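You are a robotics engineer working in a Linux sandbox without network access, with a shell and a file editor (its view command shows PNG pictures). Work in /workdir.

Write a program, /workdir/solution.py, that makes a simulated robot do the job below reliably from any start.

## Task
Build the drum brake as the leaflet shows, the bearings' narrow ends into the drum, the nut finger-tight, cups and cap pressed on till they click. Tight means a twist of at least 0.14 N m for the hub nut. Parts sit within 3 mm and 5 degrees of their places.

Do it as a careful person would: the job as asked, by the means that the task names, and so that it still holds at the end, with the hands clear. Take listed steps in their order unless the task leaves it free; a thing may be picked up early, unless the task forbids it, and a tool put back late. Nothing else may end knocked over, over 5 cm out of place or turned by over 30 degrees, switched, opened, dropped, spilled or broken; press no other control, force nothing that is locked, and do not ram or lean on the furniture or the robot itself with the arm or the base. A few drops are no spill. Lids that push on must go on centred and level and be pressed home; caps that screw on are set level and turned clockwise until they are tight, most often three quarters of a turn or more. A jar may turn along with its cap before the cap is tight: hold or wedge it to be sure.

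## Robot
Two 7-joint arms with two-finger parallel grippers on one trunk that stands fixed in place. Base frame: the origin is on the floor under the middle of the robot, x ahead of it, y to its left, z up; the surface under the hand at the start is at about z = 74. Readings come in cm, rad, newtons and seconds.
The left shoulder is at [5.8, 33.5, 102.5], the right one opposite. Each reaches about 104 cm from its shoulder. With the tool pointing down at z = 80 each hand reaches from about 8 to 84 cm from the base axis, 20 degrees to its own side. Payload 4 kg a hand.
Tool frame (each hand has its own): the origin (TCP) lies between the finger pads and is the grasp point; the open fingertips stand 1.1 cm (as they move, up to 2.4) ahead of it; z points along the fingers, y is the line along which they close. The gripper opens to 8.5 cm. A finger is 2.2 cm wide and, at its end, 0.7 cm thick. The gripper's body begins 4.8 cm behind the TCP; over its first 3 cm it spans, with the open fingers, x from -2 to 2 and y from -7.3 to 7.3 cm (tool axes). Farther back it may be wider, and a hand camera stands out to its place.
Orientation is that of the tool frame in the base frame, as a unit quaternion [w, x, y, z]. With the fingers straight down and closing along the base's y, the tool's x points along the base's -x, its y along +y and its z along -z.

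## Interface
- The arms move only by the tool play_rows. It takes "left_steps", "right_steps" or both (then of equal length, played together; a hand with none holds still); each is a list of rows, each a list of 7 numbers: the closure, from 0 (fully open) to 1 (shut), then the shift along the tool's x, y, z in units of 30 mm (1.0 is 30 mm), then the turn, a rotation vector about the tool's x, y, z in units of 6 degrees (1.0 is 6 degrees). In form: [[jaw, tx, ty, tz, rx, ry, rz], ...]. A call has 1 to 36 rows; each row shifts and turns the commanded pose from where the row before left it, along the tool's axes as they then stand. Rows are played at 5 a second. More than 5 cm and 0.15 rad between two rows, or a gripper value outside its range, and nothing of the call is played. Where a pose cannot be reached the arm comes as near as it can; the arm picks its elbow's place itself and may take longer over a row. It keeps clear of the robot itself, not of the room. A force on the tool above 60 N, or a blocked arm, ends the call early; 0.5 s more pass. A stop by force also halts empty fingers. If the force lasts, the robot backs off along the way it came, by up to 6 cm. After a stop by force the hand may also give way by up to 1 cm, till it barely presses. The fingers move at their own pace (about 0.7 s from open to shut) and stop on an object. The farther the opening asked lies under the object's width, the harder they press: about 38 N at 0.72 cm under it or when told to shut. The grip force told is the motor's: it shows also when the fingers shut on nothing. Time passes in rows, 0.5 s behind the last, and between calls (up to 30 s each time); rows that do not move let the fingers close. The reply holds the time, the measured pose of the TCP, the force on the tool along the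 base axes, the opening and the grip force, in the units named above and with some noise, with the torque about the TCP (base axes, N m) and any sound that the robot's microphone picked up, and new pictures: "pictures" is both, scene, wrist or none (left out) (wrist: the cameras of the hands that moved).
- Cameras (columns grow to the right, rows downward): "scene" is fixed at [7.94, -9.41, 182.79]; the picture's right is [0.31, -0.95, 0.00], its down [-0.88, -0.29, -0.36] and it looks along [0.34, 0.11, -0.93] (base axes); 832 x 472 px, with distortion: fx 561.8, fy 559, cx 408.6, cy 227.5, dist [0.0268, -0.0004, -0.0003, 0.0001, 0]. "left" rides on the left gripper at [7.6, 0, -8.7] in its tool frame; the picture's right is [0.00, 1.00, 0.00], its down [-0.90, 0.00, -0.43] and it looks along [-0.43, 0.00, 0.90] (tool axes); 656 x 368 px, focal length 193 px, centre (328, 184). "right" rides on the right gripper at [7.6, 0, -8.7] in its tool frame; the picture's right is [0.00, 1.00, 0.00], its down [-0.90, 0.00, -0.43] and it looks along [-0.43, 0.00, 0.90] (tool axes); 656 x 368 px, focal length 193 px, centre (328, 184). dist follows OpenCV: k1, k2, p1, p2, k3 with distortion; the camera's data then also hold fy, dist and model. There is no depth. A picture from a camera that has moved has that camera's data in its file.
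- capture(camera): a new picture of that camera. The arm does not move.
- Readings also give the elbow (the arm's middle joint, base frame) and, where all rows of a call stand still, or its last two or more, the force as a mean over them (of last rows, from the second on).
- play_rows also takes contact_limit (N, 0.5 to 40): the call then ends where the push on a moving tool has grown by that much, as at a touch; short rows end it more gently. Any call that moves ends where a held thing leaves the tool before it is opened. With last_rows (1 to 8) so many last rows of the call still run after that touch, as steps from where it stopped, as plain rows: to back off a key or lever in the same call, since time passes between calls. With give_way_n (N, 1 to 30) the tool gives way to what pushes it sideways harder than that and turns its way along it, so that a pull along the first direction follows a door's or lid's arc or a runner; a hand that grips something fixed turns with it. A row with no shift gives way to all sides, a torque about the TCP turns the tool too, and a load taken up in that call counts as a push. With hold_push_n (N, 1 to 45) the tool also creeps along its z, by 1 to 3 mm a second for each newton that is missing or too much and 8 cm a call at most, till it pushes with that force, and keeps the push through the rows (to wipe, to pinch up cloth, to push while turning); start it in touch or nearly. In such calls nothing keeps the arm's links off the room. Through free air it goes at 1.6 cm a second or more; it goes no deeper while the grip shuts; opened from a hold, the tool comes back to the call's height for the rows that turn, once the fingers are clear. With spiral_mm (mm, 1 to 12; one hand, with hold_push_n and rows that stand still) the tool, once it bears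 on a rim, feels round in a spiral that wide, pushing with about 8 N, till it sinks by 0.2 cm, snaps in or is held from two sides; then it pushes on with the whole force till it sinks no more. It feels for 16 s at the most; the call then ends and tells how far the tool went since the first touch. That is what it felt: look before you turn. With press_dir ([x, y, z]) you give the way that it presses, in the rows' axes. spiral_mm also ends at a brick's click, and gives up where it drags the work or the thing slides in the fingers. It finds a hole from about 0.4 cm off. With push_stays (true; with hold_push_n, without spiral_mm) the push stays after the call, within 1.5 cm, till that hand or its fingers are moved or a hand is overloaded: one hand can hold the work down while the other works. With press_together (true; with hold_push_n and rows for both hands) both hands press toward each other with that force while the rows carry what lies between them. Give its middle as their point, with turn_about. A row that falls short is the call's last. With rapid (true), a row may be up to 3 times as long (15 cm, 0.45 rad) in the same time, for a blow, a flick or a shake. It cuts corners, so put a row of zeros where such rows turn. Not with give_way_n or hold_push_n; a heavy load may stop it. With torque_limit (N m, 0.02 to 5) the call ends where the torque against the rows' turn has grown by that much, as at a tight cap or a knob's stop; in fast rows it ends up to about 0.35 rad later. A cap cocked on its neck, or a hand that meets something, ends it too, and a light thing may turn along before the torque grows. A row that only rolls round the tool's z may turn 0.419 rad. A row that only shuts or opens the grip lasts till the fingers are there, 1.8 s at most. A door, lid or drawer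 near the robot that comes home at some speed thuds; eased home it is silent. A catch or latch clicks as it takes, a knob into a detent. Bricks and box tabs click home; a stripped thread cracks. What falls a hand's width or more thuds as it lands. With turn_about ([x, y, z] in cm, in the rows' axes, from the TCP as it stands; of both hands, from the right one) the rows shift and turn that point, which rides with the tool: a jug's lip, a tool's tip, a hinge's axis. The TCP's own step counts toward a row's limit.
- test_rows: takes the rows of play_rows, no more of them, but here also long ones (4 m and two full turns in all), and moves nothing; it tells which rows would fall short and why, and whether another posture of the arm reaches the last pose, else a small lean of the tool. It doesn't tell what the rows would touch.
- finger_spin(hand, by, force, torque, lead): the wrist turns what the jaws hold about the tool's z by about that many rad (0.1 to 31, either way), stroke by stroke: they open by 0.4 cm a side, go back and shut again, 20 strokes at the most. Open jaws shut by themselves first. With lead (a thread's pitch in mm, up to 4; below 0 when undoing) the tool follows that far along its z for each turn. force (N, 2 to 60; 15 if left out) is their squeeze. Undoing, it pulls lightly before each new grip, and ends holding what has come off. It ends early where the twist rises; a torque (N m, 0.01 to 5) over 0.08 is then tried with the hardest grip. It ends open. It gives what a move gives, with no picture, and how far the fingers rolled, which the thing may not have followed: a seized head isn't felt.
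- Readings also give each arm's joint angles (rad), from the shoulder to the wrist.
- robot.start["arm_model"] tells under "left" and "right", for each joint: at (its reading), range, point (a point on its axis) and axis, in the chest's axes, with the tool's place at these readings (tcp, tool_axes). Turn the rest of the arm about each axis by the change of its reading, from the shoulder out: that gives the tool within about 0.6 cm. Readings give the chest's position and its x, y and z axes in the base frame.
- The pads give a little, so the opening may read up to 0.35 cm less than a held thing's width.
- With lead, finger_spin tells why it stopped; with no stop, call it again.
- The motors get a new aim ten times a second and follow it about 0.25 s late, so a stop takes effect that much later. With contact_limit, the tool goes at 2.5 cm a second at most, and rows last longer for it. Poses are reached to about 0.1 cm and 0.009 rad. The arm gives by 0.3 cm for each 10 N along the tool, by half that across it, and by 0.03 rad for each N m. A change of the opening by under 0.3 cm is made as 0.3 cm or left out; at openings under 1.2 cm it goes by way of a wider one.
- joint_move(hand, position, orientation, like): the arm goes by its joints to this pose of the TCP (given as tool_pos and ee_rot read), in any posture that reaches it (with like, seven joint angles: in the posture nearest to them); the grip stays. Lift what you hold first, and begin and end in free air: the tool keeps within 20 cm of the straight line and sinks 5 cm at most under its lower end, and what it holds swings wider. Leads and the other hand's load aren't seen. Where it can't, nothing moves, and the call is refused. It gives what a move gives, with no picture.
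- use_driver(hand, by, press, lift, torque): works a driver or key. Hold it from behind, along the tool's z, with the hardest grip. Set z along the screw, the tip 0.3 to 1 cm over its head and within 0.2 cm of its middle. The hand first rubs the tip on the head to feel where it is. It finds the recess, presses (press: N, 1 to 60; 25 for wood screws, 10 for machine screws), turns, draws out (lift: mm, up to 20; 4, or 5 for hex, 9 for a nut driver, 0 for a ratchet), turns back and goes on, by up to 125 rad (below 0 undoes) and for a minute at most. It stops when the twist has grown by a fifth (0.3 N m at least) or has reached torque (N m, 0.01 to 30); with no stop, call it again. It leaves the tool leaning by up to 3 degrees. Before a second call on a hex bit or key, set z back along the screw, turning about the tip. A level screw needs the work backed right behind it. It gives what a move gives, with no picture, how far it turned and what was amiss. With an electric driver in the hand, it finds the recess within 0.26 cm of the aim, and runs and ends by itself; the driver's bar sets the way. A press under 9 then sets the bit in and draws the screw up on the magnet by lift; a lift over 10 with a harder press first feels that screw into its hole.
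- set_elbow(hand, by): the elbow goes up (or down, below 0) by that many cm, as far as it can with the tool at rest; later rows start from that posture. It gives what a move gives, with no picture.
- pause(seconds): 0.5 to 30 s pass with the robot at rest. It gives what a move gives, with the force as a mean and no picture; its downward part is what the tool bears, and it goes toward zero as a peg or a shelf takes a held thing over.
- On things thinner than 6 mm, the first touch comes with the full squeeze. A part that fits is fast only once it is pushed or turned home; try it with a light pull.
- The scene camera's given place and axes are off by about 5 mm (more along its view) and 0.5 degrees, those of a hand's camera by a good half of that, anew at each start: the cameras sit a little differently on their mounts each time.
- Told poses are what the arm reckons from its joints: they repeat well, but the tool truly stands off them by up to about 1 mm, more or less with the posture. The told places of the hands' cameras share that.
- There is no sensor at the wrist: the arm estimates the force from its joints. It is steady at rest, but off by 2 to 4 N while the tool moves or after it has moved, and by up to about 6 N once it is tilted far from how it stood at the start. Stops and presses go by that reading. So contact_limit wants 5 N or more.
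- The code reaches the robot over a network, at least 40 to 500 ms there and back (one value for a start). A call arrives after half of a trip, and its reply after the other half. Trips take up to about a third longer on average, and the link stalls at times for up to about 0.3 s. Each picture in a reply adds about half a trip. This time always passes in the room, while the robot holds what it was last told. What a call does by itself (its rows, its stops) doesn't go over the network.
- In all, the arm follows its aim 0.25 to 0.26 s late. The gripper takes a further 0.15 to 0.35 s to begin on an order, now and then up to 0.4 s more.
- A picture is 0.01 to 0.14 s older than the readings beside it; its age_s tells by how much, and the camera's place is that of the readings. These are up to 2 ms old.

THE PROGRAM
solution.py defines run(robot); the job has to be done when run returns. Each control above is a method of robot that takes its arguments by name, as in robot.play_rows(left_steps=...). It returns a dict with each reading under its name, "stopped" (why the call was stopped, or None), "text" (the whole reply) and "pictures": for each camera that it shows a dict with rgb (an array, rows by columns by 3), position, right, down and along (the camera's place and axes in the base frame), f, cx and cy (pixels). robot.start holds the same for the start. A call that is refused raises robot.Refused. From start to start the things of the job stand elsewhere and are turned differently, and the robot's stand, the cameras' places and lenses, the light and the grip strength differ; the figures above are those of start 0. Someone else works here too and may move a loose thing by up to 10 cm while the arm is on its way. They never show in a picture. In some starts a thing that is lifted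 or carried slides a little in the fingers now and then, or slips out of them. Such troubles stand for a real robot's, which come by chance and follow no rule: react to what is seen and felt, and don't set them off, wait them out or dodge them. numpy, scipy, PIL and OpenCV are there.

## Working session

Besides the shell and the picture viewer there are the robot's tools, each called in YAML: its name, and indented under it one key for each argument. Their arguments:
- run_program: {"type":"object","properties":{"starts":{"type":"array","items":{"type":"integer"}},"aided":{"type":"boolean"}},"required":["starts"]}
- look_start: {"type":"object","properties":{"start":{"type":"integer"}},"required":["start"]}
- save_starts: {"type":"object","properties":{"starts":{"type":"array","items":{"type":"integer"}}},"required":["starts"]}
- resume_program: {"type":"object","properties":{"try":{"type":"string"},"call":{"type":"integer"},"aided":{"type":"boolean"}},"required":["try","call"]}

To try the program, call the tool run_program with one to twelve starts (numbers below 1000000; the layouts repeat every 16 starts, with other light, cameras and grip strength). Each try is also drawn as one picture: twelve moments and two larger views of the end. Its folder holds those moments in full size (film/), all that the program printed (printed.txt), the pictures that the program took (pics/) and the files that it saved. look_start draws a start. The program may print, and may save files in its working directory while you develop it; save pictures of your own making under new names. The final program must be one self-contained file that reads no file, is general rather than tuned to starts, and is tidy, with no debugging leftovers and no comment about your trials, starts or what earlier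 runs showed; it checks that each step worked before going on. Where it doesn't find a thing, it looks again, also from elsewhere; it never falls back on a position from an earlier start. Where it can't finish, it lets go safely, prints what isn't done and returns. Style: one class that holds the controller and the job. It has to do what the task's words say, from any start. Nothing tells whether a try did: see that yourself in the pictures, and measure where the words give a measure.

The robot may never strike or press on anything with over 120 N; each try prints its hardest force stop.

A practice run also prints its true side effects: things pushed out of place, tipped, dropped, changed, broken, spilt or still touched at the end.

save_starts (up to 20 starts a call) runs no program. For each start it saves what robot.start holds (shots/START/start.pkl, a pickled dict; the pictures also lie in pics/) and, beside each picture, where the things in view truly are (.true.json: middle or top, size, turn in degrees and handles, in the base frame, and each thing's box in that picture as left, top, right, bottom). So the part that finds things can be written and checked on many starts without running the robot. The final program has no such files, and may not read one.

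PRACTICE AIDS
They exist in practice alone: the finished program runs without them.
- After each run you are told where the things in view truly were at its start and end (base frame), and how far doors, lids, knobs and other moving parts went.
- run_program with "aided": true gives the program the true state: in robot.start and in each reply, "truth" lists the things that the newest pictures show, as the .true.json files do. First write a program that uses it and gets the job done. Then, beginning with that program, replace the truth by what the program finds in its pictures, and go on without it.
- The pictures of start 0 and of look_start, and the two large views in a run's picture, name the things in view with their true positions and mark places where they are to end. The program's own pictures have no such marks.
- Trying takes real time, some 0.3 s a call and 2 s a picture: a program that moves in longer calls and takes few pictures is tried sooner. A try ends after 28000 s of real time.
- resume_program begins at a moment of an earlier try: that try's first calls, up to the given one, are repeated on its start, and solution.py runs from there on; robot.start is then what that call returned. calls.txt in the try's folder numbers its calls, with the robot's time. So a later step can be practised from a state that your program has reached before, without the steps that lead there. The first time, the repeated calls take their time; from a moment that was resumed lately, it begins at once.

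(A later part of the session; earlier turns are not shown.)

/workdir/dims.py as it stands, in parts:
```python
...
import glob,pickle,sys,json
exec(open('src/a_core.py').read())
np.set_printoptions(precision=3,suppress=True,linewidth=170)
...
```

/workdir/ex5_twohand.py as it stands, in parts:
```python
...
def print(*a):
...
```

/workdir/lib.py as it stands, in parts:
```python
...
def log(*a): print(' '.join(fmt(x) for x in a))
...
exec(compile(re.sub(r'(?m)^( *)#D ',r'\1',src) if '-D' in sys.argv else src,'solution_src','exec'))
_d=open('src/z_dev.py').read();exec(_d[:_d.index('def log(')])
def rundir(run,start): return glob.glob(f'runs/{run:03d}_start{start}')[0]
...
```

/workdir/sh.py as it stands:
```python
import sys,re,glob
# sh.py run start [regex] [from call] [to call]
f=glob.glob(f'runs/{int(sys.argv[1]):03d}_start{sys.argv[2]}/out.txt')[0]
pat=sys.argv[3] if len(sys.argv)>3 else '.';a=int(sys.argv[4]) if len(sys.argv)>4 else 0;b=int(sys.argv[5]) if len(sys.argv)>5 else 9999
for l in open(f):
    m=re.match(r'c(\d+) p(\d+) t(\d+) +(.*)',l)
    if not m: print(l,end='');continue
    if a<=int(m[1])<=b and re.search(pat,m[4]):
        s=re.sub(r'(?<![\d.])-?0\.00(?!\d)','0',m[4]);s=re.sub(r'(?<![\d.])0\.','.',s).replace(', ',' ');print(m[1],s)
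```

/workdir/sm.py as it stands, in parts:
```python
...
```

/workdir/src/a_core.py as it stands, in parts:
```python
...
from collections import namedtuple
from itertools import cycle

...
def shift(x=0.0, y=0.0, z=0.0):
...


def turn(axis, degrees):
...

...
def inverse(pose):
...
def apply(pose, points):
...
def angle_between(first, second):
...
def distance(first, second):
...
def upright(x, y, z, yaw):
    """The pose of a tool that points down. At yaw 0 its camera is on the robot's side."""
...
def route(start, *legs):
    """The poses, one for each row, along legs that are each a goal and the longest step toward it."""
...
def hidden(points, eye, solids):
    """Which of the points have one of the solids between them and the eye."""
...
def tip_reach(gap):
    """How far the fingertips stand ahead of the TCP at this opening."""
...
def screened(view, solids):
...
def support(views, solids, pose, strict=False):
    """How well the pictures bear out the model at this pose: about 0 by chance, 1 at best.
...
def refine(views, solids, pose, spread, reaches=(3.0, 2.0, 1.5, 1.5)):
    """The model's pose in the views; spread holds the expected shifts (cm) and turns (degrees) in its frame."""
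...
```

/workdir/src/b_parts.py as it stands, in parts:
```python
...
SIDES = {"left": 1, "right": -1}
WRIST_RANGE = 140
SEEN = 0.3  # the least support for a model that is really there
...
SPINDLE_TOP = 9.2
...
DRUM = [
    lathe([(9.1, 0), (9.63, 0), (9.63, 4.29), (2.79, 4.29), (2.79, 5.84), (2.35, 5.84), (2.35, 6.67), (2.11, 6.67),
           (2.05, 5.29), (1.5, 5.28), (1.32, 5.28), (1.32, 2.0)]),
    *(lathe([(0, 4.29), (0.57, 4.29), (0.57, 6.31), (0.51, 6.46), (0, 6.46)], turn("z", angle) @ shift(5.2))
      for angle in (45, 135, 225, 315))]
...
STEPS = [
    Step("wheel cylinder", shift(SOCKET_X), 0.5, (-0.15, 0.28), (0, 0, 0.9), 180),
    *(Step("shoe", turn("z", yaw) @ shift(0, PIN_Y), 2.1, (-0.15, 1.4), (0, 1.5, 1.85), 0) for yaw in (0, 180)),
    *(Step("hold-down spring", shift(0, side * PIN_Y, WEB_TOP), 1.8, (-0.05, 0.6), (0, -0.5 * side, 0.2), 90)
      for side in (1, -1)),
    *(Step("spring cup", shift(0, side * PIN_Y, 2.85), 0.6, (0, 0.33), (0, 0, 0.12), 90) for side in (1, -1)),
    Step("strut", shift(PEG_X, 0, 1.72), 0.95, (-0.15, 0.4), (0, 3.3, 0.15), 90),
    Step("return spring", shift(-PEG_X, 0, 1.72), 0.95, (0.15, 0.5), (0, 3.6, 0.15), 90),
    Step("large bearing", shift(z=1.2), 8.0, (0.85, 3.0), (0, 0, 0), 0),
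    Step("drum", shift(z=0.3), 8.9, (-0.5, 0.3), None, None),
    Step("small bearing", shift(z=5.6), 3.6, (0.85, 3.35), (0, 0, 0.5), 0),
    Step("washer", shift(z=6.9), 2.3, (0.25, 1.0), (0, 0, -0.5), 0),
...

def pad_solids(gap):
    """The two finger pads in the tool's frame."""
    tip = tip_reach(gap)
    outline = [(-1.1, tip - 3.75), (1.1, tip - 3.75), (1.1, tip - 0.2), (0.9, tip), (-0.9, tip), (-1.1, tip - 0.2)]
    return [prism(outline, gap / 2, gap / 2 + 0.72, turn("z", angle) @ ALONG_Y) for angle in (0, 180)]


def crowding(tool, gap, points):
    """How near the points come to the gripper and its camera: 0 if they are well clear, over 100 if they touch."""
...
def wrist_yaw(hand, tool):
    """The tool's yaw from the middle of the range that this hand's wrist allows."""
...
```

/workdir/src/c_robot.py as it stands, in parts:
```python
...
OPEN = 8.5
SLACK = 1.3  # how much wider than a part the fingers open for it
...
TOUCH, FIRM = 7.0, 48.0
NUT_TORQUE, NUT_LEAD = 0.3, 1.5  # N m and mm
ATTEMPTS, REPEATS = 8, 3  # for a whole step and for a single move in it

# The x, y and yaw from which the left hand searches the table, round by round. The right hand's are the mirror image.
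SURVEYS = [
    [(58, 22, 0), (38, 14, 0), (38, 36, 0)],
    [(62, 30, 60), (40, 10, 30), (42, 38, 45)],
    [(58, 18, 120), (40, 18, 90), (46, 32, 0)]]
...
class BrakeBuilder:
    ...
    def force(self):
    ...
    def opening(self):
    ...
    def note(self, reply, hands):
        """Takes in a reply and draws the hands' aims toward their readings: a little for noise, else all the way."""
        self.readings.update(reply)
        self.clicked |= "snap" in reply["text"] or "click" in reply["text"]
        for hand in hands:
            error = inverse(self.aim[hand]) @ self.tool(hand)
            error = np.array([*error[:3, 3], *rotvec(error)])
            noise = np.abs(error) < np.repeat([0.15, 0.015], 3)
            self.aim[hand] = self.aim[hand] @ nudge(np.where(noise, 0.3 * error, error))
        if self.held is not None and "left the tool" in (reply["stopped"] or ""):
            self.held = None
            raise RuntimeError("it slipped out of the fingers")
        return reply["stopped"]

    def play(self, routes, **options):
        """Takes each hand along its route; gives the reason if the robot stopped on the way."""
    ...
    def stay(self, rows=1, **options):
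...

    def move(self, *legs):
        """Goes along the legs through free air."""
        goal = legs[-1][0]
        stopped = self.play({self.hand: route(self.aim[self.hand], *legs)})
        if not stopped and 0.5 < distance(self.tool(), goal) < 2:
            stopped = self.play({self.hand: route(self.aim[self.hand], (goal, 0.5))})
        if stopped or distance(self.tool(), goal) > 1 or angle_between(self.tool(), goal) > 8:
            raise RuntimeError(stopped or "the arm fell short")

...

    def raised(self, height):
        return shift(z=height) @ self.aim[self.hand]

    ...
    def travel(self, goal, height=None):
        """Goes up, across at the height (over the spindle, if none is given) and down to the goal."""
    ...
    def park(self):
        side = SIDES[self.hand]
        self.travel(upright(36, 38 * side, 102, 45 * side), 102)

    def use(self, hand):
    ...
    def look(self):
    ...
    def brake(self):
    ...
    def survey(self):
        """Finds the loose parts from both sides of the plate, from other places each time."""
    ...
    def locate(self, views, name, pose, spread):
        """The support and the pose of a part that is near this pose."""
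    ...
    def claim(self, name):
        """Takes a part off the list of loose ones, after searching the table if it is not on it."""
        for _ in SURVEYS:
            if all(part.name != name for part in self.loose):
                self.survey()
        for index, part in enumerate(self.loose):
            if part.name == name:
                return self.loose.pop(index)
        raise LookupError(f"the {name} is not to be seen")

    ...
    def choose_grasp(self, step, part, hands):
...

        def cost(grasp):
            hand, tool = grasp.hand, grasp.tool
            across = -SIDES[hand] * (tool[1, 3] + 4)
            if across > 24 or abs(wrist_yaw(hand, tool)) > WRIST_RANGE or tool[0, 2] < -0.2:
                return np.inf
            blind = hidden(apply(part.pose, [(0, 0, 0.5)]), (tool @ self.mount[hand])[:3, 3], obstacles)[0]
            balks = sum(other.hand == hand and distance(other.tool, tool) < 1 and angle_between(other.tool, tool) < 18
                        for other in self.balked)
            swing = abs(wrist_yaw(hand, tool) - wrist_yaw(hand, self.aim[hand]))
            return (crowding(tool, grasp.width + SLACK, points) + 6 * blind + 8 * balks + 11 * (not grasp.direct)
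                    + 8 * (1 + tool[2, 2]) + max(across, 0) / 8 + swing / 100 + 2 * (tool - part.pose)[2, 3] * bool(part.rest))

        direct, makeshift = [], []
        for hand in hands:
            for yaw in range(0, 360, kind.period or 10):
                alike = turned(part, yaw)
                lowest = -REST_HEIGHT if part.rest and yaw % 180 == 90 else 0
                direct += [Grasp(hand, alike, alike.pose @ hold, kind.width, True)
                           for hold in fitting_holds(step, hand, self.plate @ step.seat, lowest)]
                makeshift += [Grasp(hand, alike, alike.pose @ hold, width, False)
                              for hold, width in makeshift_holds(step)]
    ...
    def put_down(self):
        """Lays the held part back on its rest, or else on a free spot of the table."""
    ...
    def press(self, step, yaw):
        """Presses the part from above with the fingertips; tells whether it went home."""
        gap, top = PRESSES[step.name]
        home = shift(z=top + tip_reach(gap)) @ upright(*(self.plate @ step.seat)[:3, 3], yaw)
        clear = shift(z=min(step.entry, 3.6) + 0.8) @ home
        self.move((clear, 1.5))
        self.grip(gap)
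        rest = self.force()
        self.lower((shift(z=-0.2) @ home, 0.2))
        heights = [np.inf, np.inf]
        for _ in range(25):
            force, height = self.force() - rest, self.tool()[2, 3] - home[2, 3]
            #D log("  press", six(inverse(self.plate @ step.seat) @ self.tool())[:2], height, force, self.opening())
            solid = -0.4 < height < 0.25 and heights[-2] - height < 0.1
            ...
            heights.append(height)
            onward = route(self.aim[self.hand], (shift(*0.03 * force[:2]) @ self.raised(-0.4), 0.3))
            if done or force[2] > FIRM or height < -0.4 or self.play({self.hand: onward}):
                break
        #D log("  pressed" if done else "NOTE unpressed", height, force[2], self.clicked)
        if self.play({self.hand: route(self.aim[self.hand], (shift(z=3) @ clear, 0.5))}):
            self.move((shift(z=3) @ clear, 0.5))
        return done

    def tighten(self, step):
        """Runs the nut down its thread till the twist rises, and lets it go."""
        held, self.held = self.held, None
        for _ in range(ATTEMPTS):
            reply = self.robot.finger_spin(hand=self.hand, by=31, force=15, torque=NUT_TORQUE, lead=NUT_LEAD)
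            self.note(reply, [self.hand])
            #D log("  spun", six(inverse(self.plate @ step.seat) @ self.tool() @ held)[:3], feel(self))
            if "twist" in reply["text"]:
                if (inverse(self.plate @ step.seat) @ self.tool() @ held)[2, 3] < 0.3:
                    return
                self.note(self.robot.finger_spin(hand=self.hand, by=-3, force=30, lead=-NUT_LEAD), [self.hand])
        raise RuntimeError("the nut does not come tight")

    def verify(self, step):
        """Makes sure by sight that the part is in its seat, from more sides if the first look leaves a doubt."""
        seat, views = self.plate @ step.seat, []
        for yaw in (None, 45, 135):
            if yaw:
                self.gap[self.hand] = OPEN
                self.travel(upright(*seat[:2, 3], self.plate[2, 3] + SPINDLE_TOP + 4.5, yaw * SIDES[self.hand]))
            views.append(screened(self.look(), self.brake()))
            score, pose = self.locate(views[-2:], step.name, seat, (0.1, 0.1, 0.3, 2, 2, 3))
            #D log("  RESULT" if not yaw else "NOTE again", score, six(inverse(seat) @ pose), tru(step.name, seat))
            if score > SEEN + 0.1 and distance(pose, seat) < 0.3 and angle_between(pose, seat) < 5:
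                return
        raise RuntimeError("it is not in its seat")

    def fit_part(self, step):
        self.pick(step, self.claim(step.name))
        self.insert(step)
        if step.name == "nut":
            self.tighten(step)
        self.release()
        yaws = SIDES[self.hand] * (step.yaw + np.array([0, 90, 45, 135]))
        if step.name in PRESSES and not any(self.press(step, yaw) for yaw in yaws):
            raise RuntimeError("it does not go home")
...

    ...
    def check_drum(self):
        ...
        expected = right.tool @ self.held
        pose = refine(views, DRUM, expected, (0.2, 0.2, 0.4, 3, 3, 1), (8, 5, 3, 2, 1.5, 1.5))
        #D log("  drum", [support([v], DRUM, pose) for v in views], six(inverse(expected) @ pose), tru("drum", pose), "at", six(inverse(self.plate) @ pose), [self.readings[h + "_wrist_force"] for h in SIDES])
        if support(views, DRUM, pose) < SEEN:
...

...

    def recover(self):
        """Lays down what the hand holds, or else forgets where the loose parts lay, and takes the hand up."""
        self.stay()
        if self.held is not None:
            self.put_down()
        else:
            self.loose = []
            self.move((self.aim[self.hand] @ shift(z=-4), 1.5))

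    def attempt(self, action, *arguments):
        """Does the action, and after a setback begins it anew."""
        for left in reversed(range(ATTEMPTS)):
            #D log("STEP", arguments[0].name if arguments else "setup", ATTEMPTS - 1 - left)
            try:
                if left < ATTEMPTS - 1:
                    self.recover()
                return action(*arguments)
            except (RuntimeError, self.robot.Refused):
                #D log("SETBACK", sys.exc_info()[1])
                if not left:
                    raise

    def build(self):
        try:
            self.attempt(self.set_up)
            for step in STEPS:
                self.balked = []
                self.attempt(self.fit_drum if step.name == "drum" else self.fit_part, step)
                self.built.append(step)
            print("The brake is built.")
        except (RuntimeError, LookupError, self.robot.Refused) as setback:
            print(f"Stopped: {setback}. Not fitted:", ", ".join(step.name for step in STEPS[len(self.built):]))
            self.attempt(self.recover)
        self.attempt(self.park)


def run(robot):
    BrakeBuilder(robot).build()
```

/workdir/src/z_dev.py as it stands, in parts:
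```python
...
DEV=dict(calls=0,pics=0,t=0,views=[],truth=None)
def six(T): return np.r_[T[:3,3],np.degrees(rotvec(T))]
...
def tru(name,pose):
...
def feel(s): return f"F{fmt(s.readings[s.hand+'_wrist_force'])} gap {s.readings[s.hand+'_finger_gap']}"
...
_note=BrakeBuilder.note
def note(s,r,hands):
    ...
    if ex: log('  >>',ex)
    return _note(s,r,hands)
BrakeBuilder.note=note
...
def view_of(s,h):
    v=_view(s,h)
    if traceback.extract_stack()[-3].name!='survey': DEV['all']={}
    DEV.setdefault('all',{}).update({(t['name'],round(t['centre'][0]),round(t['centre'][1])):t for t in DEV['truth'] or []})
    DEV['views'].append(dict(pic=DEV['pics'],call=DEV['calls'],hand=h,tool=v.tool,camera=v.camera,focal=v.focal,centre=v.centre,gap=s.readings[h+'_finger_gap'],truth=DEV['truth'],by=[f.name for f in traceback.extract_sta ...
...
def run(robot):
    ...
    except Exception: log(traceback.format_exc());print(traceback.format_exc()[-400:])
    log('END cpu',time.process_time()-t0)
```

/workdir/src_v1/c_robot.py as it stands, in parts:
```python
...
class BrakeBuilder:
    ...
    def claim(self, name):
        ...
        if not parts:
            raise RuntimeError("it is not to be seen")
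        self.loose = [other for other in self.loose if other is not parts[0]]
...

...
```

```bash
cd /workdir && python3 sm.py 23
```

```text
runs/023_start0 last: setup 
   shoe: 87 spiral; 
   spring cup: 125 NOTE makeshift left 12.60 yaw 30.00 lean 0.00; 127 NOTE makeshift left 12.00 yaw 30.00 lean 0.00; 134 it has to be laid down in th; 
   washer: 337 the grip missed it;
runs/023_start4 last: setup 
   shoe: 64 it slipped out of the finger; 
   drum: 285 it slipped out of the finger; 
   small bearing: 344 it slipped out of the finger; 
   washer: 404 the grip missed it;
runs/023_start5 last: setup 
   shoe: 58 it is no longer where it was; 75 the arm fell short; 77 the arm fell short; 79 the arm fell short; 81 the arm fell short; 83 the arm fell short; 85 the arm fell short; 87 the arm fell short; 
   setup: 89 the arm fell short; 91 the arm fell short; 93 the arm fell short; 95 the arm fell short; 97 the arm fell short; 99 the arm fell short; 101 the arm fell short; 103 the arm fell short; File "solution.py", line 1269, in build attempt(self.fit_drum if step.name == "drum" else self.fit_part, step) ~~~~~~~^^^^^^^^^^^^^^^^^^^^^^^^^^^^^^^^^^^^^^^^^^^^^^^^^^^^^^^^^^^^^^^ File "solution.py", line 1257, in attempt self.recover() ~~~~~~~~~~~~^^ File "solution.py", line 1249, in recover self.move((self.aim[self.hand] @ shift(z=-4), 1.5)) ~~~~~~~~~^^^^^^^^^^^^^^^^^^^^^^^^^^^^^^^^^^^^^^^^^^ File "solution.py", line 771, in move raise RuntimeError(stopped or "the arm fell short") RuntimeError: the arm fell short  During handling of the above exception, another exception occurred:  Traceback (most recent call last): File "solution.py", line 1325, in run try: BrakeBuilder(robot).build() ~~~~~~~~~~~~~~~~~~~~~~~~~^^ File "solution.py", line 1274, in build self.attempt(self.recover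) ~~~~~~~~~~~~^^^^^^^^^^^^^^ File "solution.py", line 1257, in attempt self.recover() ~~~~~~~~~~~~^^ File "solution.py", line 1249, in recover self.move((self.aim[self.hand] @ shift(z=-4), 1.5)) ~~~~~~~~~^^^^^^^^^^^^^^^^^^^^^^^^^^^^^^^^^^^^^^^^^^ File "solution.py", line 771, in move raise RuntimeError(stopped or "the arm fell short") RuntimeError: the arm fell short 
runs/023_start7 last: setup 
   spring cup: 150 NOTE makeshift left 15.70 yaw 70.00 lean 0.00; 152 NOTE makeshift left 15.49 yaw 70.00 lean 0.00; 159 it has to be laid down in th; 
   drum: 281 NOTE drum again 0.13 -0.04 -0.16;
runs/023_start9 last: setup
runs/023_start11 last: setup 
   wheel cylinder: 48 it has slid in the fingers; 
   shoe: 98 it slipped out of the finger; 124 it slipped out of the finger; 
   spring cup: 218 NOTE makeshift left 12.90 yaw -0.00 lean 0.00; 220 NOTE makeshift left 11.10 yaw -10.00 lean 0.00; 227 it has to be laid down in th; 
   large bearing: 304 thud; 304 it slipped out of the finger; 319 NOTE odd large bearing [33.90 -13.50 75.70] 0; 
   drum: 373 it has slid in the fingers; 
   small bearing: 461 NOTE again 0.46 [0.02 -0.02 -0.05 0.09 0.62 0.00] TRUE [54.0, 3.0] foot 84.6 yaw 140.0 tilt 0; 
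   nut: 505 the nut does not come tight; 507 stopped in row 3 (right hand; 522 missing [nut]; 522 NOTE odd hub nut [54.00 3.00 87.00] 0; 535 missing [nut]; 548 missing [nut];
```

```bash
cd /workdir && python3 sh.py 23 5 . 73 79 | cut -c1-260; echo; python3 sh.py 23 11 . 488 507 | cut -c1-200; echo; python3 sh.py 23 11 . 368 378 | cut -c1-200;echo; python3 sh.py 23 4 . 279 288 | cut -c1-200; echo;  python3 sh.py 23 0 . 327 364 | cut -c1-150; python3 sh.py 23 4 'missed'
```

```text
73 SURVEY missing []
73 grasp left .68 yaw -22.97 lean 0
75 >> [left hand out of reach approached as far as the arm can: row 11 (row 11: joint 7 at its end (1 is at the shoulder); short by 1.7 cm and .052 rad)]
75 SETBACK the arm fell short
75 STEP shoe 2
77 >> [left hand out of reach approached as far as the arm can: row 2 (row 2: joint 6 7 at its end (1 is at the shoulder); short by .8 cm and .0 rad)]
77 SETBACK the arm fell short
77 STEP shoe 3
79 >> [left hand out of reach approached as far as the arm can: row 1 (row 1: joint 6 7 at its end (1 is at the shoulder); short by .7 cm and .0 rad)]
79 SETBACK the arm fell short
79 STEP shoe 4
  File "solution.py", line 1269, in build
    self.attempt(self.fit_drum if step.name == "drum" else self.fit_part, step)
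    ~~~~~~~~~~~~^^^^^^^^^^^^^^^^^^^^^^^^^^^^^^^^^^^^^^^^^^^^^^^^^^^^^^^^^^^^^^^
  File "solution.py", line 1257, in attempt
    self.recover()
    ~~~~~~~~~~~~^^
  File "solution.py", line 1249, in recover
    self.move((self.aim[self.hand] @ shift(z=-4), 1.5))
    ~~~~~~~~~^^^^^^^^^^^^^^^^^^^^^^^^^^^^^^^^^^^^^^^^^^
  File "solution.py", line 771, in move
    raise RuntimeError(stopped or "the arm fell short")
RuntimeError: the arm fell short

During handling of the above exception, another exception occurred:

Traceback (most recent call last):
  File "solution.py", line 1325, in run
    try: BrakeBuilder(robot).build()
         ~~~~~~~~~~~~~~~~~~~~~~~~~^^
  File "solution.py", line 1274, in build
    self.attempt(self.recover)
    ~~~~~~~~~~~~^^^^^^^^^^^^^^
  File "solution.py", line 1257, in attempt
    self.recover()
    ~~~~~~~~~~~~^^
  File "solution.py", line 1249, in recover
    self.move((self.aim[self.hand] @ shift(z=-4), 1.5))
    ~~~~~~~~~^^^^^^^^^^^^^^^^^^^^^^^^^^^^^^^^^^^^^^^^^^
  File "solution.py", line 771, in move
    raise RuntimeError(stopped or "the arm fell short")
RuntimeError: the arm fell short


489 hold .71 -.01 [0 0 0 .12 -.14 -.20] TRUE [53.9 3.0] foot 89.4 yaw -91.0 tilt 0 [.02 0 -.01 .10 -.31 -.37] at [53.95 2.99 89.47] F[-.40 -.90 -.90] gap 2.4
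491 lowered [-.02 .02 .90 .14 .07 .27] F[-.20 1.90 3.60] gap 2.4
492 >> [fingers rolled: 17.977 strokes: 6]
492 spun [.02 0 .60] F[1.30 -1.00 .20] gap 3.73
493 >> [fingers rolled: 12.741 strokes: 5]
493 spun [-.01 -.04 .46] F[1.40 .90 .90] gap 3.59
494 >> [fingers rolled: 6.946 strokes: 5 stopped: the twist at the wrist rose to the torque asked for]
494 spun [.05 0 .37] F[2.00 .40 .80] gap 3.59
495 >> [fingers rolled: -3.002 strokes: 4]
496 >> [fingers rolled: 2.88 strokes: 3 stopped: the twist at the wrist rose to the torque asked for]
496 spun [.05 -.02 .44] F[.60 -.30 0] gap 3.59
497 >> [fingers rolled: -3.002 strokes: 3]
498 >> [fingers rolled: 3.002 strokes: 3 stopped: the twist at the wrist rose to the torque asked for]
498 spun [.05 .05 .41] F[.70 -1.20 .80] gap 3.59
499 >> [fingers rolled: -3.002 strokes: 4]
500 >> [fingers rolled: 2.897 strokes: 3 stopped: the twist at the wrist rose to the torque asked for]
500 spun [.02 -.01 .43] F[1.40 .90 2.30] gap 3.59
501 >> [fingers rolled: -3.002 strokes: 3]
502 >> [fingers rolled: 3.002 strokes: 3 stopped: the twist at the wrist rose to the torque asked for]
502 spun [.04 .04 .44] F[.40 -.10 1.80] gap 3.65
503 >> [fingers rolled: -3.002 strokes: 4]
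504 >> [fingers rolled: 2.897 strokes: 3 stopped: the twist at the wrist rose to the torque asked for]
504 spun [-.04 0 .56] F[.60 .40 .10] gap 3.65
505 >> [fingers rolled: -3.002 strokes: 3]
505 SETBACK the nut does not come tight
505 STEP nut 1
507 >> [stopped in row 3 (right hand): the held thing left the tool; the commanded pose is now the measured one]
507 SETBACK stopped in row 3 (right hand): the held thing left the tool; the commanded pose is now the measured one
507 STEP nut 2

373 SETBACK it has slid in the fingers
373 STEP drum 1

279 gripped F[-.30 .80 .40] gap 1.12
280 >> [stopped in row 10 (right hand): the held thing left the tool; the commanded pose is now the measured one]
285 SETBACK it slipped out of the fingers
285 STEP drum 1

328 RESULT .50 [-.05 -.06 .13 .33 -1.75 0] TRUE [54.0 3.0] foot 84.6 yaw 133.0 tilt 0
328 STEP washer 0
328 grasp right 4.69 yaw 2.16 lean 0
330 inspect 1.00 .84 135 moved [0 -.02 1.59] TRUE [41.4 -38.0] foot 75.2 yaw -117.0 tilt 0 [41.32 -37.95 -26.25]
330 grasp right 4.68 yaw 3.75 lean 0
333 inspect 0 .83 173 moved [-.02 0 -1.08] TRUE [41.4 -38.0] foot 75.2 yaw -117.0 tilt 0 [41.30 -37.96 2.67]
335 missed F[.80 -.20 7.20] gap 2.4
337 SETBACK the grip missed it
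337 STEP washer 1
352 SURVEY missing []
352 grasp right 4.40 yaw -118.15 lean 0
355 inspect 1.00 .90 139 moved [.02 .01 3.91] TRUE [41.4 -38.0] foot 75.2 yaw -117.0 tilt 0 [41.37 -37.97 -24.23]
355 grasp right 3.71 yaw -114.23 lean 0
358 inspect 0 .87 175 moved [-.01 0 -.47] TRUE [41.4 -38.0] foot 75.2 yaw -117.0 tilt 0 [41.38 -37.97 -114.70]
360 gripped F[-.50 -.70 1.00] gap 3.41
362 hold .84 .01 [-.01 .05 0 .06 .08 0] TRUE [41.4 -38.0] foot 76.2 yaw -113.0 tilt 0 [.05 .05 -.08 .08 -.52 0] at [41.41 -37.93 76.24] F[.10 -.80 -1.
364 hold .66 -.02 [.23 0 .05 -.04 -1.32 0] TRUE [54.0 3.0] foot 89.7 yaw 1.0 tilt 0 [.03 0 .31 0 -.35 0] at [54.19 2.97 89.39] F[.70 -.70 1.70] gap 3.
402 missed F[-1.00 .10 5.80] gap 2.4
404 SETBACK the grip missed it
```

```bash
cd /workdir && python3 sh.py 23 11 'drum|>>' 345 412 | cut -c1-220; python3 sh.py 23 11 . 46 52 | cut -c1-200;  python3 sh.py 23 11 'RESULT' 455 461 | cut -c1-200; python3 st.py hold 23 | awk -F'|' '{n=split($2,a," ");split($3,b," ");print $1,"|",a[2],a[3],a[4],a[5],a[6],"|",b[3],b[4],b[5],b[6]}'; python3 st.py pressed 23; python3 - <<'E'
import pickle
s=pickle.load(open('shots/0/start.pkl','rb'));print([j['range'] for j in s['arm_model']['left']['joints']] if 'joints' in s['arm_model']['left'] else s['arm_model']['left'].keys(), [k for k in s if 'joint' in k])
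E
```

```text
351 STEP drum 0
366 drum [.17 .40] [-.74 .33 -.14 2.76 7.05 .48] TRUE [51.7 -23.3] foot 74.5 yaw -99.0 tilt 6 at [-2.69 -26.46 -2.33 3.06 6.93 -7.80] [[-2.60 1.30 -14.70] [1.60 -2.40 -12.10]]
373 STEP drum 1
404 drum [.66 .65] [-.65 .58 -.75 3.88 3.97 .05] TRUE [51.5 -24.0] foot 74.8 yaw -99.0 tilt 5 at [-2.75 -26.79 -3.02 3.93 3.40 -8.52] [[-3.70 1.20 -14.20] [1.80 -1.10 -12.60]]
406 drum [.70 .75] [.09 -.09 -.10 -.70 -.59 .04] TRUE [51.8 -24.4] foot 89.9 yaw -99.0 tilt 1 at [-2.25 -27.45 11.01 -.69 -.50 -8.54] [[-2.20 1.80 -14.20] [-.60 -1.80 -11.70]]
408 drum [.71 .76] [.02 .02 .01 .31 .47 -.14] TRUE [54.1 3.1] foot 89.8 yaw -90.0 tilt 1 at [.07 .09 10.94 .50 .74 -.31] [[-4.70 1.50 -14.30] [.70 -2.20 -10.60]]
410 drum [.69 .76] [-.08 .02 .05 .56 .39 .23] TRUE [54.0 3.0] foot 88.8 yaw -90.0 tilt 0 at [-.03 -.01 9.83 .28 .21 .27] [[-1.30 2.50 -15.50] [.60 -3.70 -9.70]]
412 drum [.71 .72] [.04 0 -.04 -.38 -.13 -.02] TRUE [54.0 3.0] foot 82.9 yaw -90.0 tilt 0 at [.03 0 3.92 -.29 -.09 .21] [[-3.80 2.10 -13.70] [.30 -2.30 -12.00]]
46 hold .63 .01 [.04 -.01 -.01 -.28 -.16 -.03] TRUE [40.9 -6.1] foot 75.0 yaw -89.0 tilt 0 [.05 -.01 -.03 -.29 -.61 -.08] at [40.87 -6.11 75.04] F[1.10 2.30 -2.50] gap 5.32
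48 hold .18 .46 [.03 -.05 -.01 .36 1.17 -.05] TRUE [60.3 3.1] foot 80.3 yaw 90.0 tilt 1 [-.13 0 -.51 -.07 2.21 -.09] at [60.37 3.09 80.82] F[1.30 -.20 -1.80] gap 5.32
48 SETBACK it has slid in the fingers
48 STEP wheel cylinder 1
51 put down [39.00 16.00 74.06] -.06 F[-.50 -.10 -1.40] gap 5.32
459 RESULT .37 [.03 -.02 -.08 .39 .42 0] TRUE [54.0 3.0] foot 84.6 yaw 140.0 tilt 0
wheel cylinder 14  | .18 -.01 -.05 -.06 -.05 | .46 .11 .01 .04
shoe 22  | .57 .00 -.05 -.04 -.06 | .04 .03 .11 .03
hold-down spring 20  | .40 -.04 -.04 -.01 .00 | .02 .08 .04 .01
spring cup 23  | .49 -.02 -.07 -.01 .00 | .02 .08 .03 .01
strut 10  | .69 -.04 -.02 .00 -.02 | .01 .07 .02 .04
return spring 10  | .63 -.01 -.01 -.01 -.04 | -.00 .05 .00 .03
large bearing 11  | .63 -.01 -.20 -.02 -.09 | .06 .02 .05 .04
small bearing 11  | .47 -.01 -.01 -.04 -.01 | .08 .02 .01 .03
washer 10  | .65 -.02 -.04 -.06 -.01 | .01 .23 .05 .05
nut 10  | .49 -.01 -.10 -.03 -.03 | .01 -.00 .00 .02
cap 8  | .63 -.01 -.04 -.05 -.06 | -.00 .01 .03 .07
spring cup 10 | min .01 18 | max .11 31
large bearing 5 | min .00 26 | max .08 35
small bearing 5 | min .02 28 | max .06 40
cap 4 | min -.01 20 | max .04 25
dict_keys(['at', 'range', 'point', 'axis', 'slides', 'tcp', 'tool_axes']) ['left_joint angles', 'right_joint angles']
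```

```bash
cd /workdir && cat > sl.py <<'E'
import sys,re,glob
# slips: step, line before, row
for run in sys.argv[1:]:
  for d in sorted(glob.glob(f'runs/{int(run):03d}_*')):
    L=open(d+'/out.txt').read().split('\n');step=''
    for i,l in enumerate(L):
        if ' STEP ' in l: step=l.split('STEP ')[1]
        if 'SETBACK it slipped' in l:
            k=max(j for j in range(i) if 'left the tool' in L[j]);t=lambda s:int(s.split()[2][1:])
            print(d[5:],step,'after',L[k-1].split()[3],re.search(r'row \d+',L[k])[0],'thud'*('thud' in L[k]),t(L[k])-t(L[k-1]),'s')
E
python3 sl.py 14 17 21 23; python3 -c "
import pickle
s=pickle.load(open('shots/0/start.pkl','rb'));print(s['arm_model']['left']['range'],s['arm_model']['right']['range'])"
```

```text
014_start2 return spring 0 after hold row 5  2 s
014_start2 return spring 1 after hold row 10 thud 2 s
014_start2 large bearing 0 after hold row 4  2 s
017_start0 shoe 0 after hold row 6  2 s
017_start0 shoe 0 after hold row 5  2 s
017_start1 strut 1 after hold row 5  3 s
017_start1 small bearing 0 after hold row 7  2 s
017_start4 washer 0 after hold row 18 thud 5 s
021_start5 large bearing 0 after lowered row 5  5 s
023_start11 shoe 0 after hold row 4  2 s
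023_start11 shoe 1 after hold row 4  2 s
023_start11 large bearing 0 after hold row 8 thud 2 s
023_start4 shoe 0 after gripped row 3  2 s
023_start4 drum 0 after gripped row 10  3 s
023_start4 small bearing 0 after hold row 5  2 s
[[-3.05433, 3.05433], [-2.19911, 2.19911], [-3.05433, 3.05433], [0.03491, 2.53073], [-3.05433, 3.05433], [-2.04204, 2.04204], [-3.05433, 3.05433]] [[-3.05433, 3.05433], [-2.19911, 2.19911], [-3.05433, 3.05433], [0.03491, 2.53073], [-3.05433, 3.05433], [-2.04204, 2.04204], [-3.05433, 3.05433]]
```

```bash
cd /workdir && python3 - <<'E'
b=open('src/b_parts.py').read()
b=b.replace("(0, -0.5 * side, 0.2), 90)","(0, -0.5 * side, 0.06), 90)").replace("(0, 0, 0.12), 90)","(0, 0, 0.06), 90)").replace("(0, 3.3, 0.15), 90)","(0, 3.3, 0.06), 90)").replace("(0, 3.6, 0.15), 90)","(0, 3.6, 0.06), 90)").replace("(0.85, 3.35), (0, 0, 0.5), 0)","(1.4, 3.35), (0, 0, 0.1), 0)")
open('src/b_parts.py','w').write(b)
c=open('src/c_robot.py').read()
i=c.index('    def move(');j=c.index('    def raised')
c=c[:i]+'''    def go(self, *legs, **options):
        return self.play({self.hand: route(self.aim[self.hand], *legs)}, **options)

    def move(self, *legs):
        """Goes along the legs through free air. Coming off a part that the fingers only pressed on is no setback."""
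        goal = legs[-1][0]
        stopped = self.go(*legs)
        if stopped and LOST in stopped:
            stopped = self.go(*legs)
        if not stopped and 0.5 < distance(self.tool(), goal) < 2.5:
            stopped = self.go((goal, 0.5))
        if stopped or distance(self.tool(), goal) > 1 or angle_between(self.tool(), goal) > 8:
            raise RuntimeError(stopped or "the arm fell short")

    def lower(self, *legs):
        """Goes along the legs till something is touched; tells whether it was."""
        return bool(self.go(*legs, contact_limit=TOUCH))

'''+c[j:]
c=c.replace('"left the tool" in (reply','LOST in (reply').replace('''ATTEMPTS, REPEATS''','''LOST = "the held thing left the tool"
ATTEMPTS, REPEATS''',1)
c=c.replace('''            onward = route(self.aim[self.hand], (shift(*0.03 * force[:2]) @ self.raised(-0.4), 0.3))
            if done or force[2] > FIRM or height < -0.4 or self.play({self.hand: onward}):''','''            if done or force[2] > FIRM or height < -0.4 or self.go((shift(*0.03 * force[:2]) @ self.raised(-0.4), 0.3)):''')
c=c.replace('''        if self.play({self.hand: route(self.aim[self.hand], (shift(z=3) @ clear, 0.5))}):
            self.move((shift(z=3) @ clear, 0.5))
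''','''        self.move((shift(z=3) @ clear, 0.5))
''')
c=c.replace('''        side = SIDES[self.hand]
        self.travel(upright(36, 38 * side, 102, 45 * side), 102)
''','''        self.travel(PARKING[self.hand], PARKING[self.hand][2, 3])

    def unwind(self):
        """Where a joint has come to its end, brings the arm back to its parking place in its first posture."""
        low, high = np.transpose(self.robot.start["arm_model"][self.hand]["range"])
        joints = np.array(self.readings[self.hand + "_joint angles"])
        if np.minimum(joints - low, high - joints).min() < 0.04:
            #D log("NOTE unwind", joints)
            self.go((self.raised(12) @ turn("z", wrist_yaw(self.hand, self.tool()) / 3), 1.5))
            parking = PARKING[self.hand]
            x, y, z, w = Rotation.from_matrix(parking[:3, :3]).as_quat().tolist()
            self.note(self.robot.joint_move(hand=self.hand, position=parking[:3, 3].tolist(), orientation=[w, x, y, z],
                                            like=list(self.robot.start[self.hand + "_joint angles"])), [self.hand])
''')
c=c.replace('''
# The x, y and yaw from which''','''PARKING = {hand: upright(36, 38 * side, 102, 45 * side) for hand, side in SIDES.items()}

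# The x, y and yaw from which''')
i=c.index('        def cost(grasp):');j=c.index('        direct, makeshift = [], []')
c=c[:i]+'''        def cost(grasp):
            hand, tool = grasp.hand, grasp.tool
            across, yaw = -SIDES[hand] * (tool[1, 3] + 4), wrist_yaw(hand, tool)
            if across > 24 or abs(yaw) > WRIST_RANGE or tool[0, 2] < -0.2:
                return np.inf
            strain = max(across, 0) / 8 + max(abs(yaw) - 110, 0) / 10 + 8 * (1 + tool[2, 2])
            swing = abs(yaw - wrist_yaw(hand, self.aim[hand])) / 100
            blind = hidden(apply(part.pose, [(0, 0, 0.5)]), (tool @ self.mount[hand])[:3, 3], obstacles)[0]
            shallow = bool(part.rest) and tool[2, 3] - tip_reach(grasp.width) > part.pose[2, 3] - 0.1
            balks = sum(other.hand == hand and distance(other.tool, tool) < 1 and angle_between(other.tool, tool) < 18
                        for other in self.balked)
            return (crowding(tool, grasp.width + SLACK, points) + strain + swing
                    + 6 * blind + 10 * shallow + 8 * balks + 11 * (not grasp.direct))

'''+c[j:]
i=c.index('    def tighten(');j=c.index('    def fit_part')
c=c[:i]+'''    def tighten(self, step):
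        """Runs the nut down its thread till the twist rises; backs it off a little if that is short of its seat."""
        self.held = None
        for _ in range(ATTEMPTS):
            reply = self.robot.finger_spin(hand=self.hand, by=31, force=15, torque=NUT_TORQUE, lead=NUT_LEAD)
            self.note(reply, [self.hand])
            self.gap[self.hand] = self.opening()
            #D log("  spun", six(inverse(self.plate @ step.seat) @ self.tool())[:3], feel(self))
            if "torque asked for" in reply["text"]:
                if self.is_seated(step, [self.look()]):
                    return
                self.note(self.robot.finger_spin(hand=self.hand, by=-3, force=30, lead=-NUT_LEAD), [self.hand])
        raise RuntimeError("it does not come tight")

    def is_seated(self, step, views):
        seat = self.plate @ step.seat
        views = [screened(view, self.brake()) for view in views]
        score, pose = self.locate(views, step.name, seat, (0.1, 0.1, 0.3, 2, 2, 3))
        #D log("  RESULT", score, six(inverse(seat) @ pose), tru(step.name, seat))
        return score > SEEN + 0.1 and distance(pose, seat) < 0.3 and angle_between(pose, seat) < 5

    def verify(self, step):
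        """Makes sure by sight that the part is in its seat, from more sides if the first look leaves a doubt."""
        views = [self.look()]
        for yaw in (45, 135, None):
            if self.is_seated(step, views[-2:]):
                return
            if yaw:
                #D log("NOTE again")
                self.gap[self.hand] = OPEN
                self.travel(upright(*apply(self.plate, (*step.seat[:2, 3], SPINDLE_TOP + 4.5)), yaw * SIDES[self.hand]))
                views.append(self.look())
        raise RuntimeError("it is not in its seat")

'''+c[j:]
c=c.replace('''        pose = refine(views, DRUM, expected, (0.2, 0.2, 0.4, 3, 3, 1), (8, 5, 3, 2, 1.5, 1.5))
''','''        trials = [expected @ slid_drum(*slides) for slides in product((0, 0.35, 0.7, 1.05, 1.4), repeat=2)]
        trials = sorted(trials, key=lambda pose: -support(views, DRUM, pose))[:3] + [expected]
        pose = max((refine(views, DRUM, pose, (0.2, 0.2, 0.4, 3, 3, 1), (8, 5, 3, 2, 1.5, 1.5)) for pose in trials),
                   key=lambda pose: support(views, DRUM, pose))
''')
i=c.index('    def recover(');j=c.index('def run(')
c=c[:i]+'''    def recover(self):
        """Draws the hand back and lays down what it holds; if it is empty, forgets where the loose parts lay."""
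        self.stay()
        self.go((self.aim[self.hand] @ shift(z=-4), 1.5))
        self.unwind()
        if self.held is None:
            self.loose = []
        else:
            self.put_down()

    def attempt(self, action, *arguments):
        """Does the action, and after a setback begins it anew. Gives the last setback, or None once it has worked."""
        setback = None
        for _ in range(ATTEMPTS):
            #D log("STEP", arguments[0].name, _) if arguments else 0
            try:
                if setback:
                    self.recover()
                action(*arguments)
                return None
            except (RuntimeError, self.robot.Refused) as error:
                #D log("SETBACK", error)
                setback = str(error)
        return setback

    def withdraw(self):
        """Leaves the working hand empty and clear of the brake, as the other one is."""
        if self.held is not None:
            self.put_down()
        self.park()

    def build(self):
        setback = self.attempt(self.set_up)
        for step in STEPS:
            self.balked = []
            setback = setback or self.attempt(self.fit_drum if step.name == "drum" else self.fit_part, step)
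            if not setback:
                self.built.append(step)
        self.attempt(self.withdraw)
        if setback:
            missing = [step.name for step in STEPS[len(self.built):]]
            print(f"Stopped at the {missing[0]}: {setback}. Not fitted: {', '.join(missing)}.")
        else:
            print("The brake is built.")


'''+c[j:]
c=c.replace('''        for _ in SURVEYS:
            if all(part.name != name for part in self.loose):
                self.survey()
''','''        if all(part.name != name for part in self.loose):
            self.survey()
''').replace('raise LookupError(f"the {name} is not to be seen")','raise RuntimeError("it is not to be seen")')
open('src/c_robot.py','w').write(c)
a=open('src/a_core.py').read().replace("import cycle","import cycle, product");open('src/a_core.py','w').write(a)
b=b.replace('''def pad_solids''','''def slid_drum(left, right):
    """The drum's change of pose as its studs slide down by so much in the left and the right hand."""
    tilt = turn("z", 45) @ turn("x", np.degrees((right - left) / 10.4)) @ turn("z", -45)
    return shift(z=5.5 - (left + right) / 2) @ tilt @ shift(z=-5.5)


def pad_solids''');open('src/b_parts.py','w').write(b)
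z=open('src/z_dev.py').read()
z=z.replace("if traceback.extract_stack()[-3].name!='survey': DEV['all']={}\n    DEV.setdefault","if traceback.extract_stack()[-3].name!='survey': DEV['all']={}\n    else: DEV.setdefault")
z=z.replace("    return _note(s,r,hands)","    DEV.setdefault('J',[]).extend((h,len(s.built),r[h+'_tool_pos'],r[h+'_ee_rot'],r[h+'_joint angles']) for h in hands)\n    return _note(s,r,hands)")
z=z.replace("    log('END cpu'","    pickle.dump(DEV.get('J'),open('joints.pkl','wb'))\n    log('END cpu'")
open('src/z_dev.py','w').write(z)
E
grep -n "RESULT" runs/023_start[0479]/out.txt | grep "foot 86.[34]" | cut -c1-150; python3 -c "
from lib import *
print(apply(slid_drum(1,0),[apply(turn('z',135),[5.2,0,5.5]),apply(turn('z',-45),[5.2,0,5.5])]))"
```

```text
runs/023_start0/out.txt:213:c390 p103 t890   RESULT 0.79 [0.02 -0.04 -0.00 -0.28 0.68 -0.76] TRUE [54.0, 3.0] foot 86.3 yaw -91.0 tilt 0
runs/023_start4/out.txt:230:c457 p125 t1236   RESULT 0.82 [-0.01 -0.01 0.03 -1.10 0.65 -0.48] TRUE [54.0, 3.0] foot 86.3 yaw -90.0 tilt 0
runs/023_start7/out.txt:204:c365 p97 t850   RESULT 0.80 [0.01 -0.01 -0.01 -0.95 0.67 -0.80] TRUE [54.0, 3.0] foot 86.3 yaw -91.0 tilt 0
runs/023_start9/out.txt:195:c348 p92 t806   RESULT 0.79 [0.00 -0.01 0.02 -0.70 0.53 -0.03] TRUE [54.0, 3.0] foot 86.3 yaw -89.0 tilt 0
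[[-3.66  3.66  4.5 ]
 [ 3.66 -3.66  5.5 ]]
```

```bash
cd /workdir && ls && cat mk.sh && wc -l src/*.py
```

```text
__pycache__
arm.py
dims.py
dimsX.pkl
dimsX2.pkl
dimsX_cam.pkl
dimsX_tool.pkl
ex1.py
ex2.py
ex3.py
ex3b.py
ex4.py
ex5.py
ex5_twohand.py
ex6.py
ex7.py
geo.py
lib.py
mk.sh
pics
rs.py
runs
sh.py
shots
show.sh
sl.py
sm.py
solution.py
src
src_v1
st.py
start0
t1.py
t2.py
t3.py
t4.py
t5.py
t6.py
t7.py
v
vw.py
xlib.py
#!/bin/bash
# mk.sh dev | final
cd /workdir
if [ "$1" = final ]; then cat src/[a-y]_*.py | grep -v '^ *#D ' > solution.py
else cat src/[a-z]_*.py $2 | sed -E 's/^( *)#D /\1/' > solution.py; fi
python3 -m py_compile solution.py && wc -l solution.py
  443 src/a_core.py
  228 src/b_parts.py
  651 src/c_robot.py
   50 src/z_dev.py
 1372 total
```

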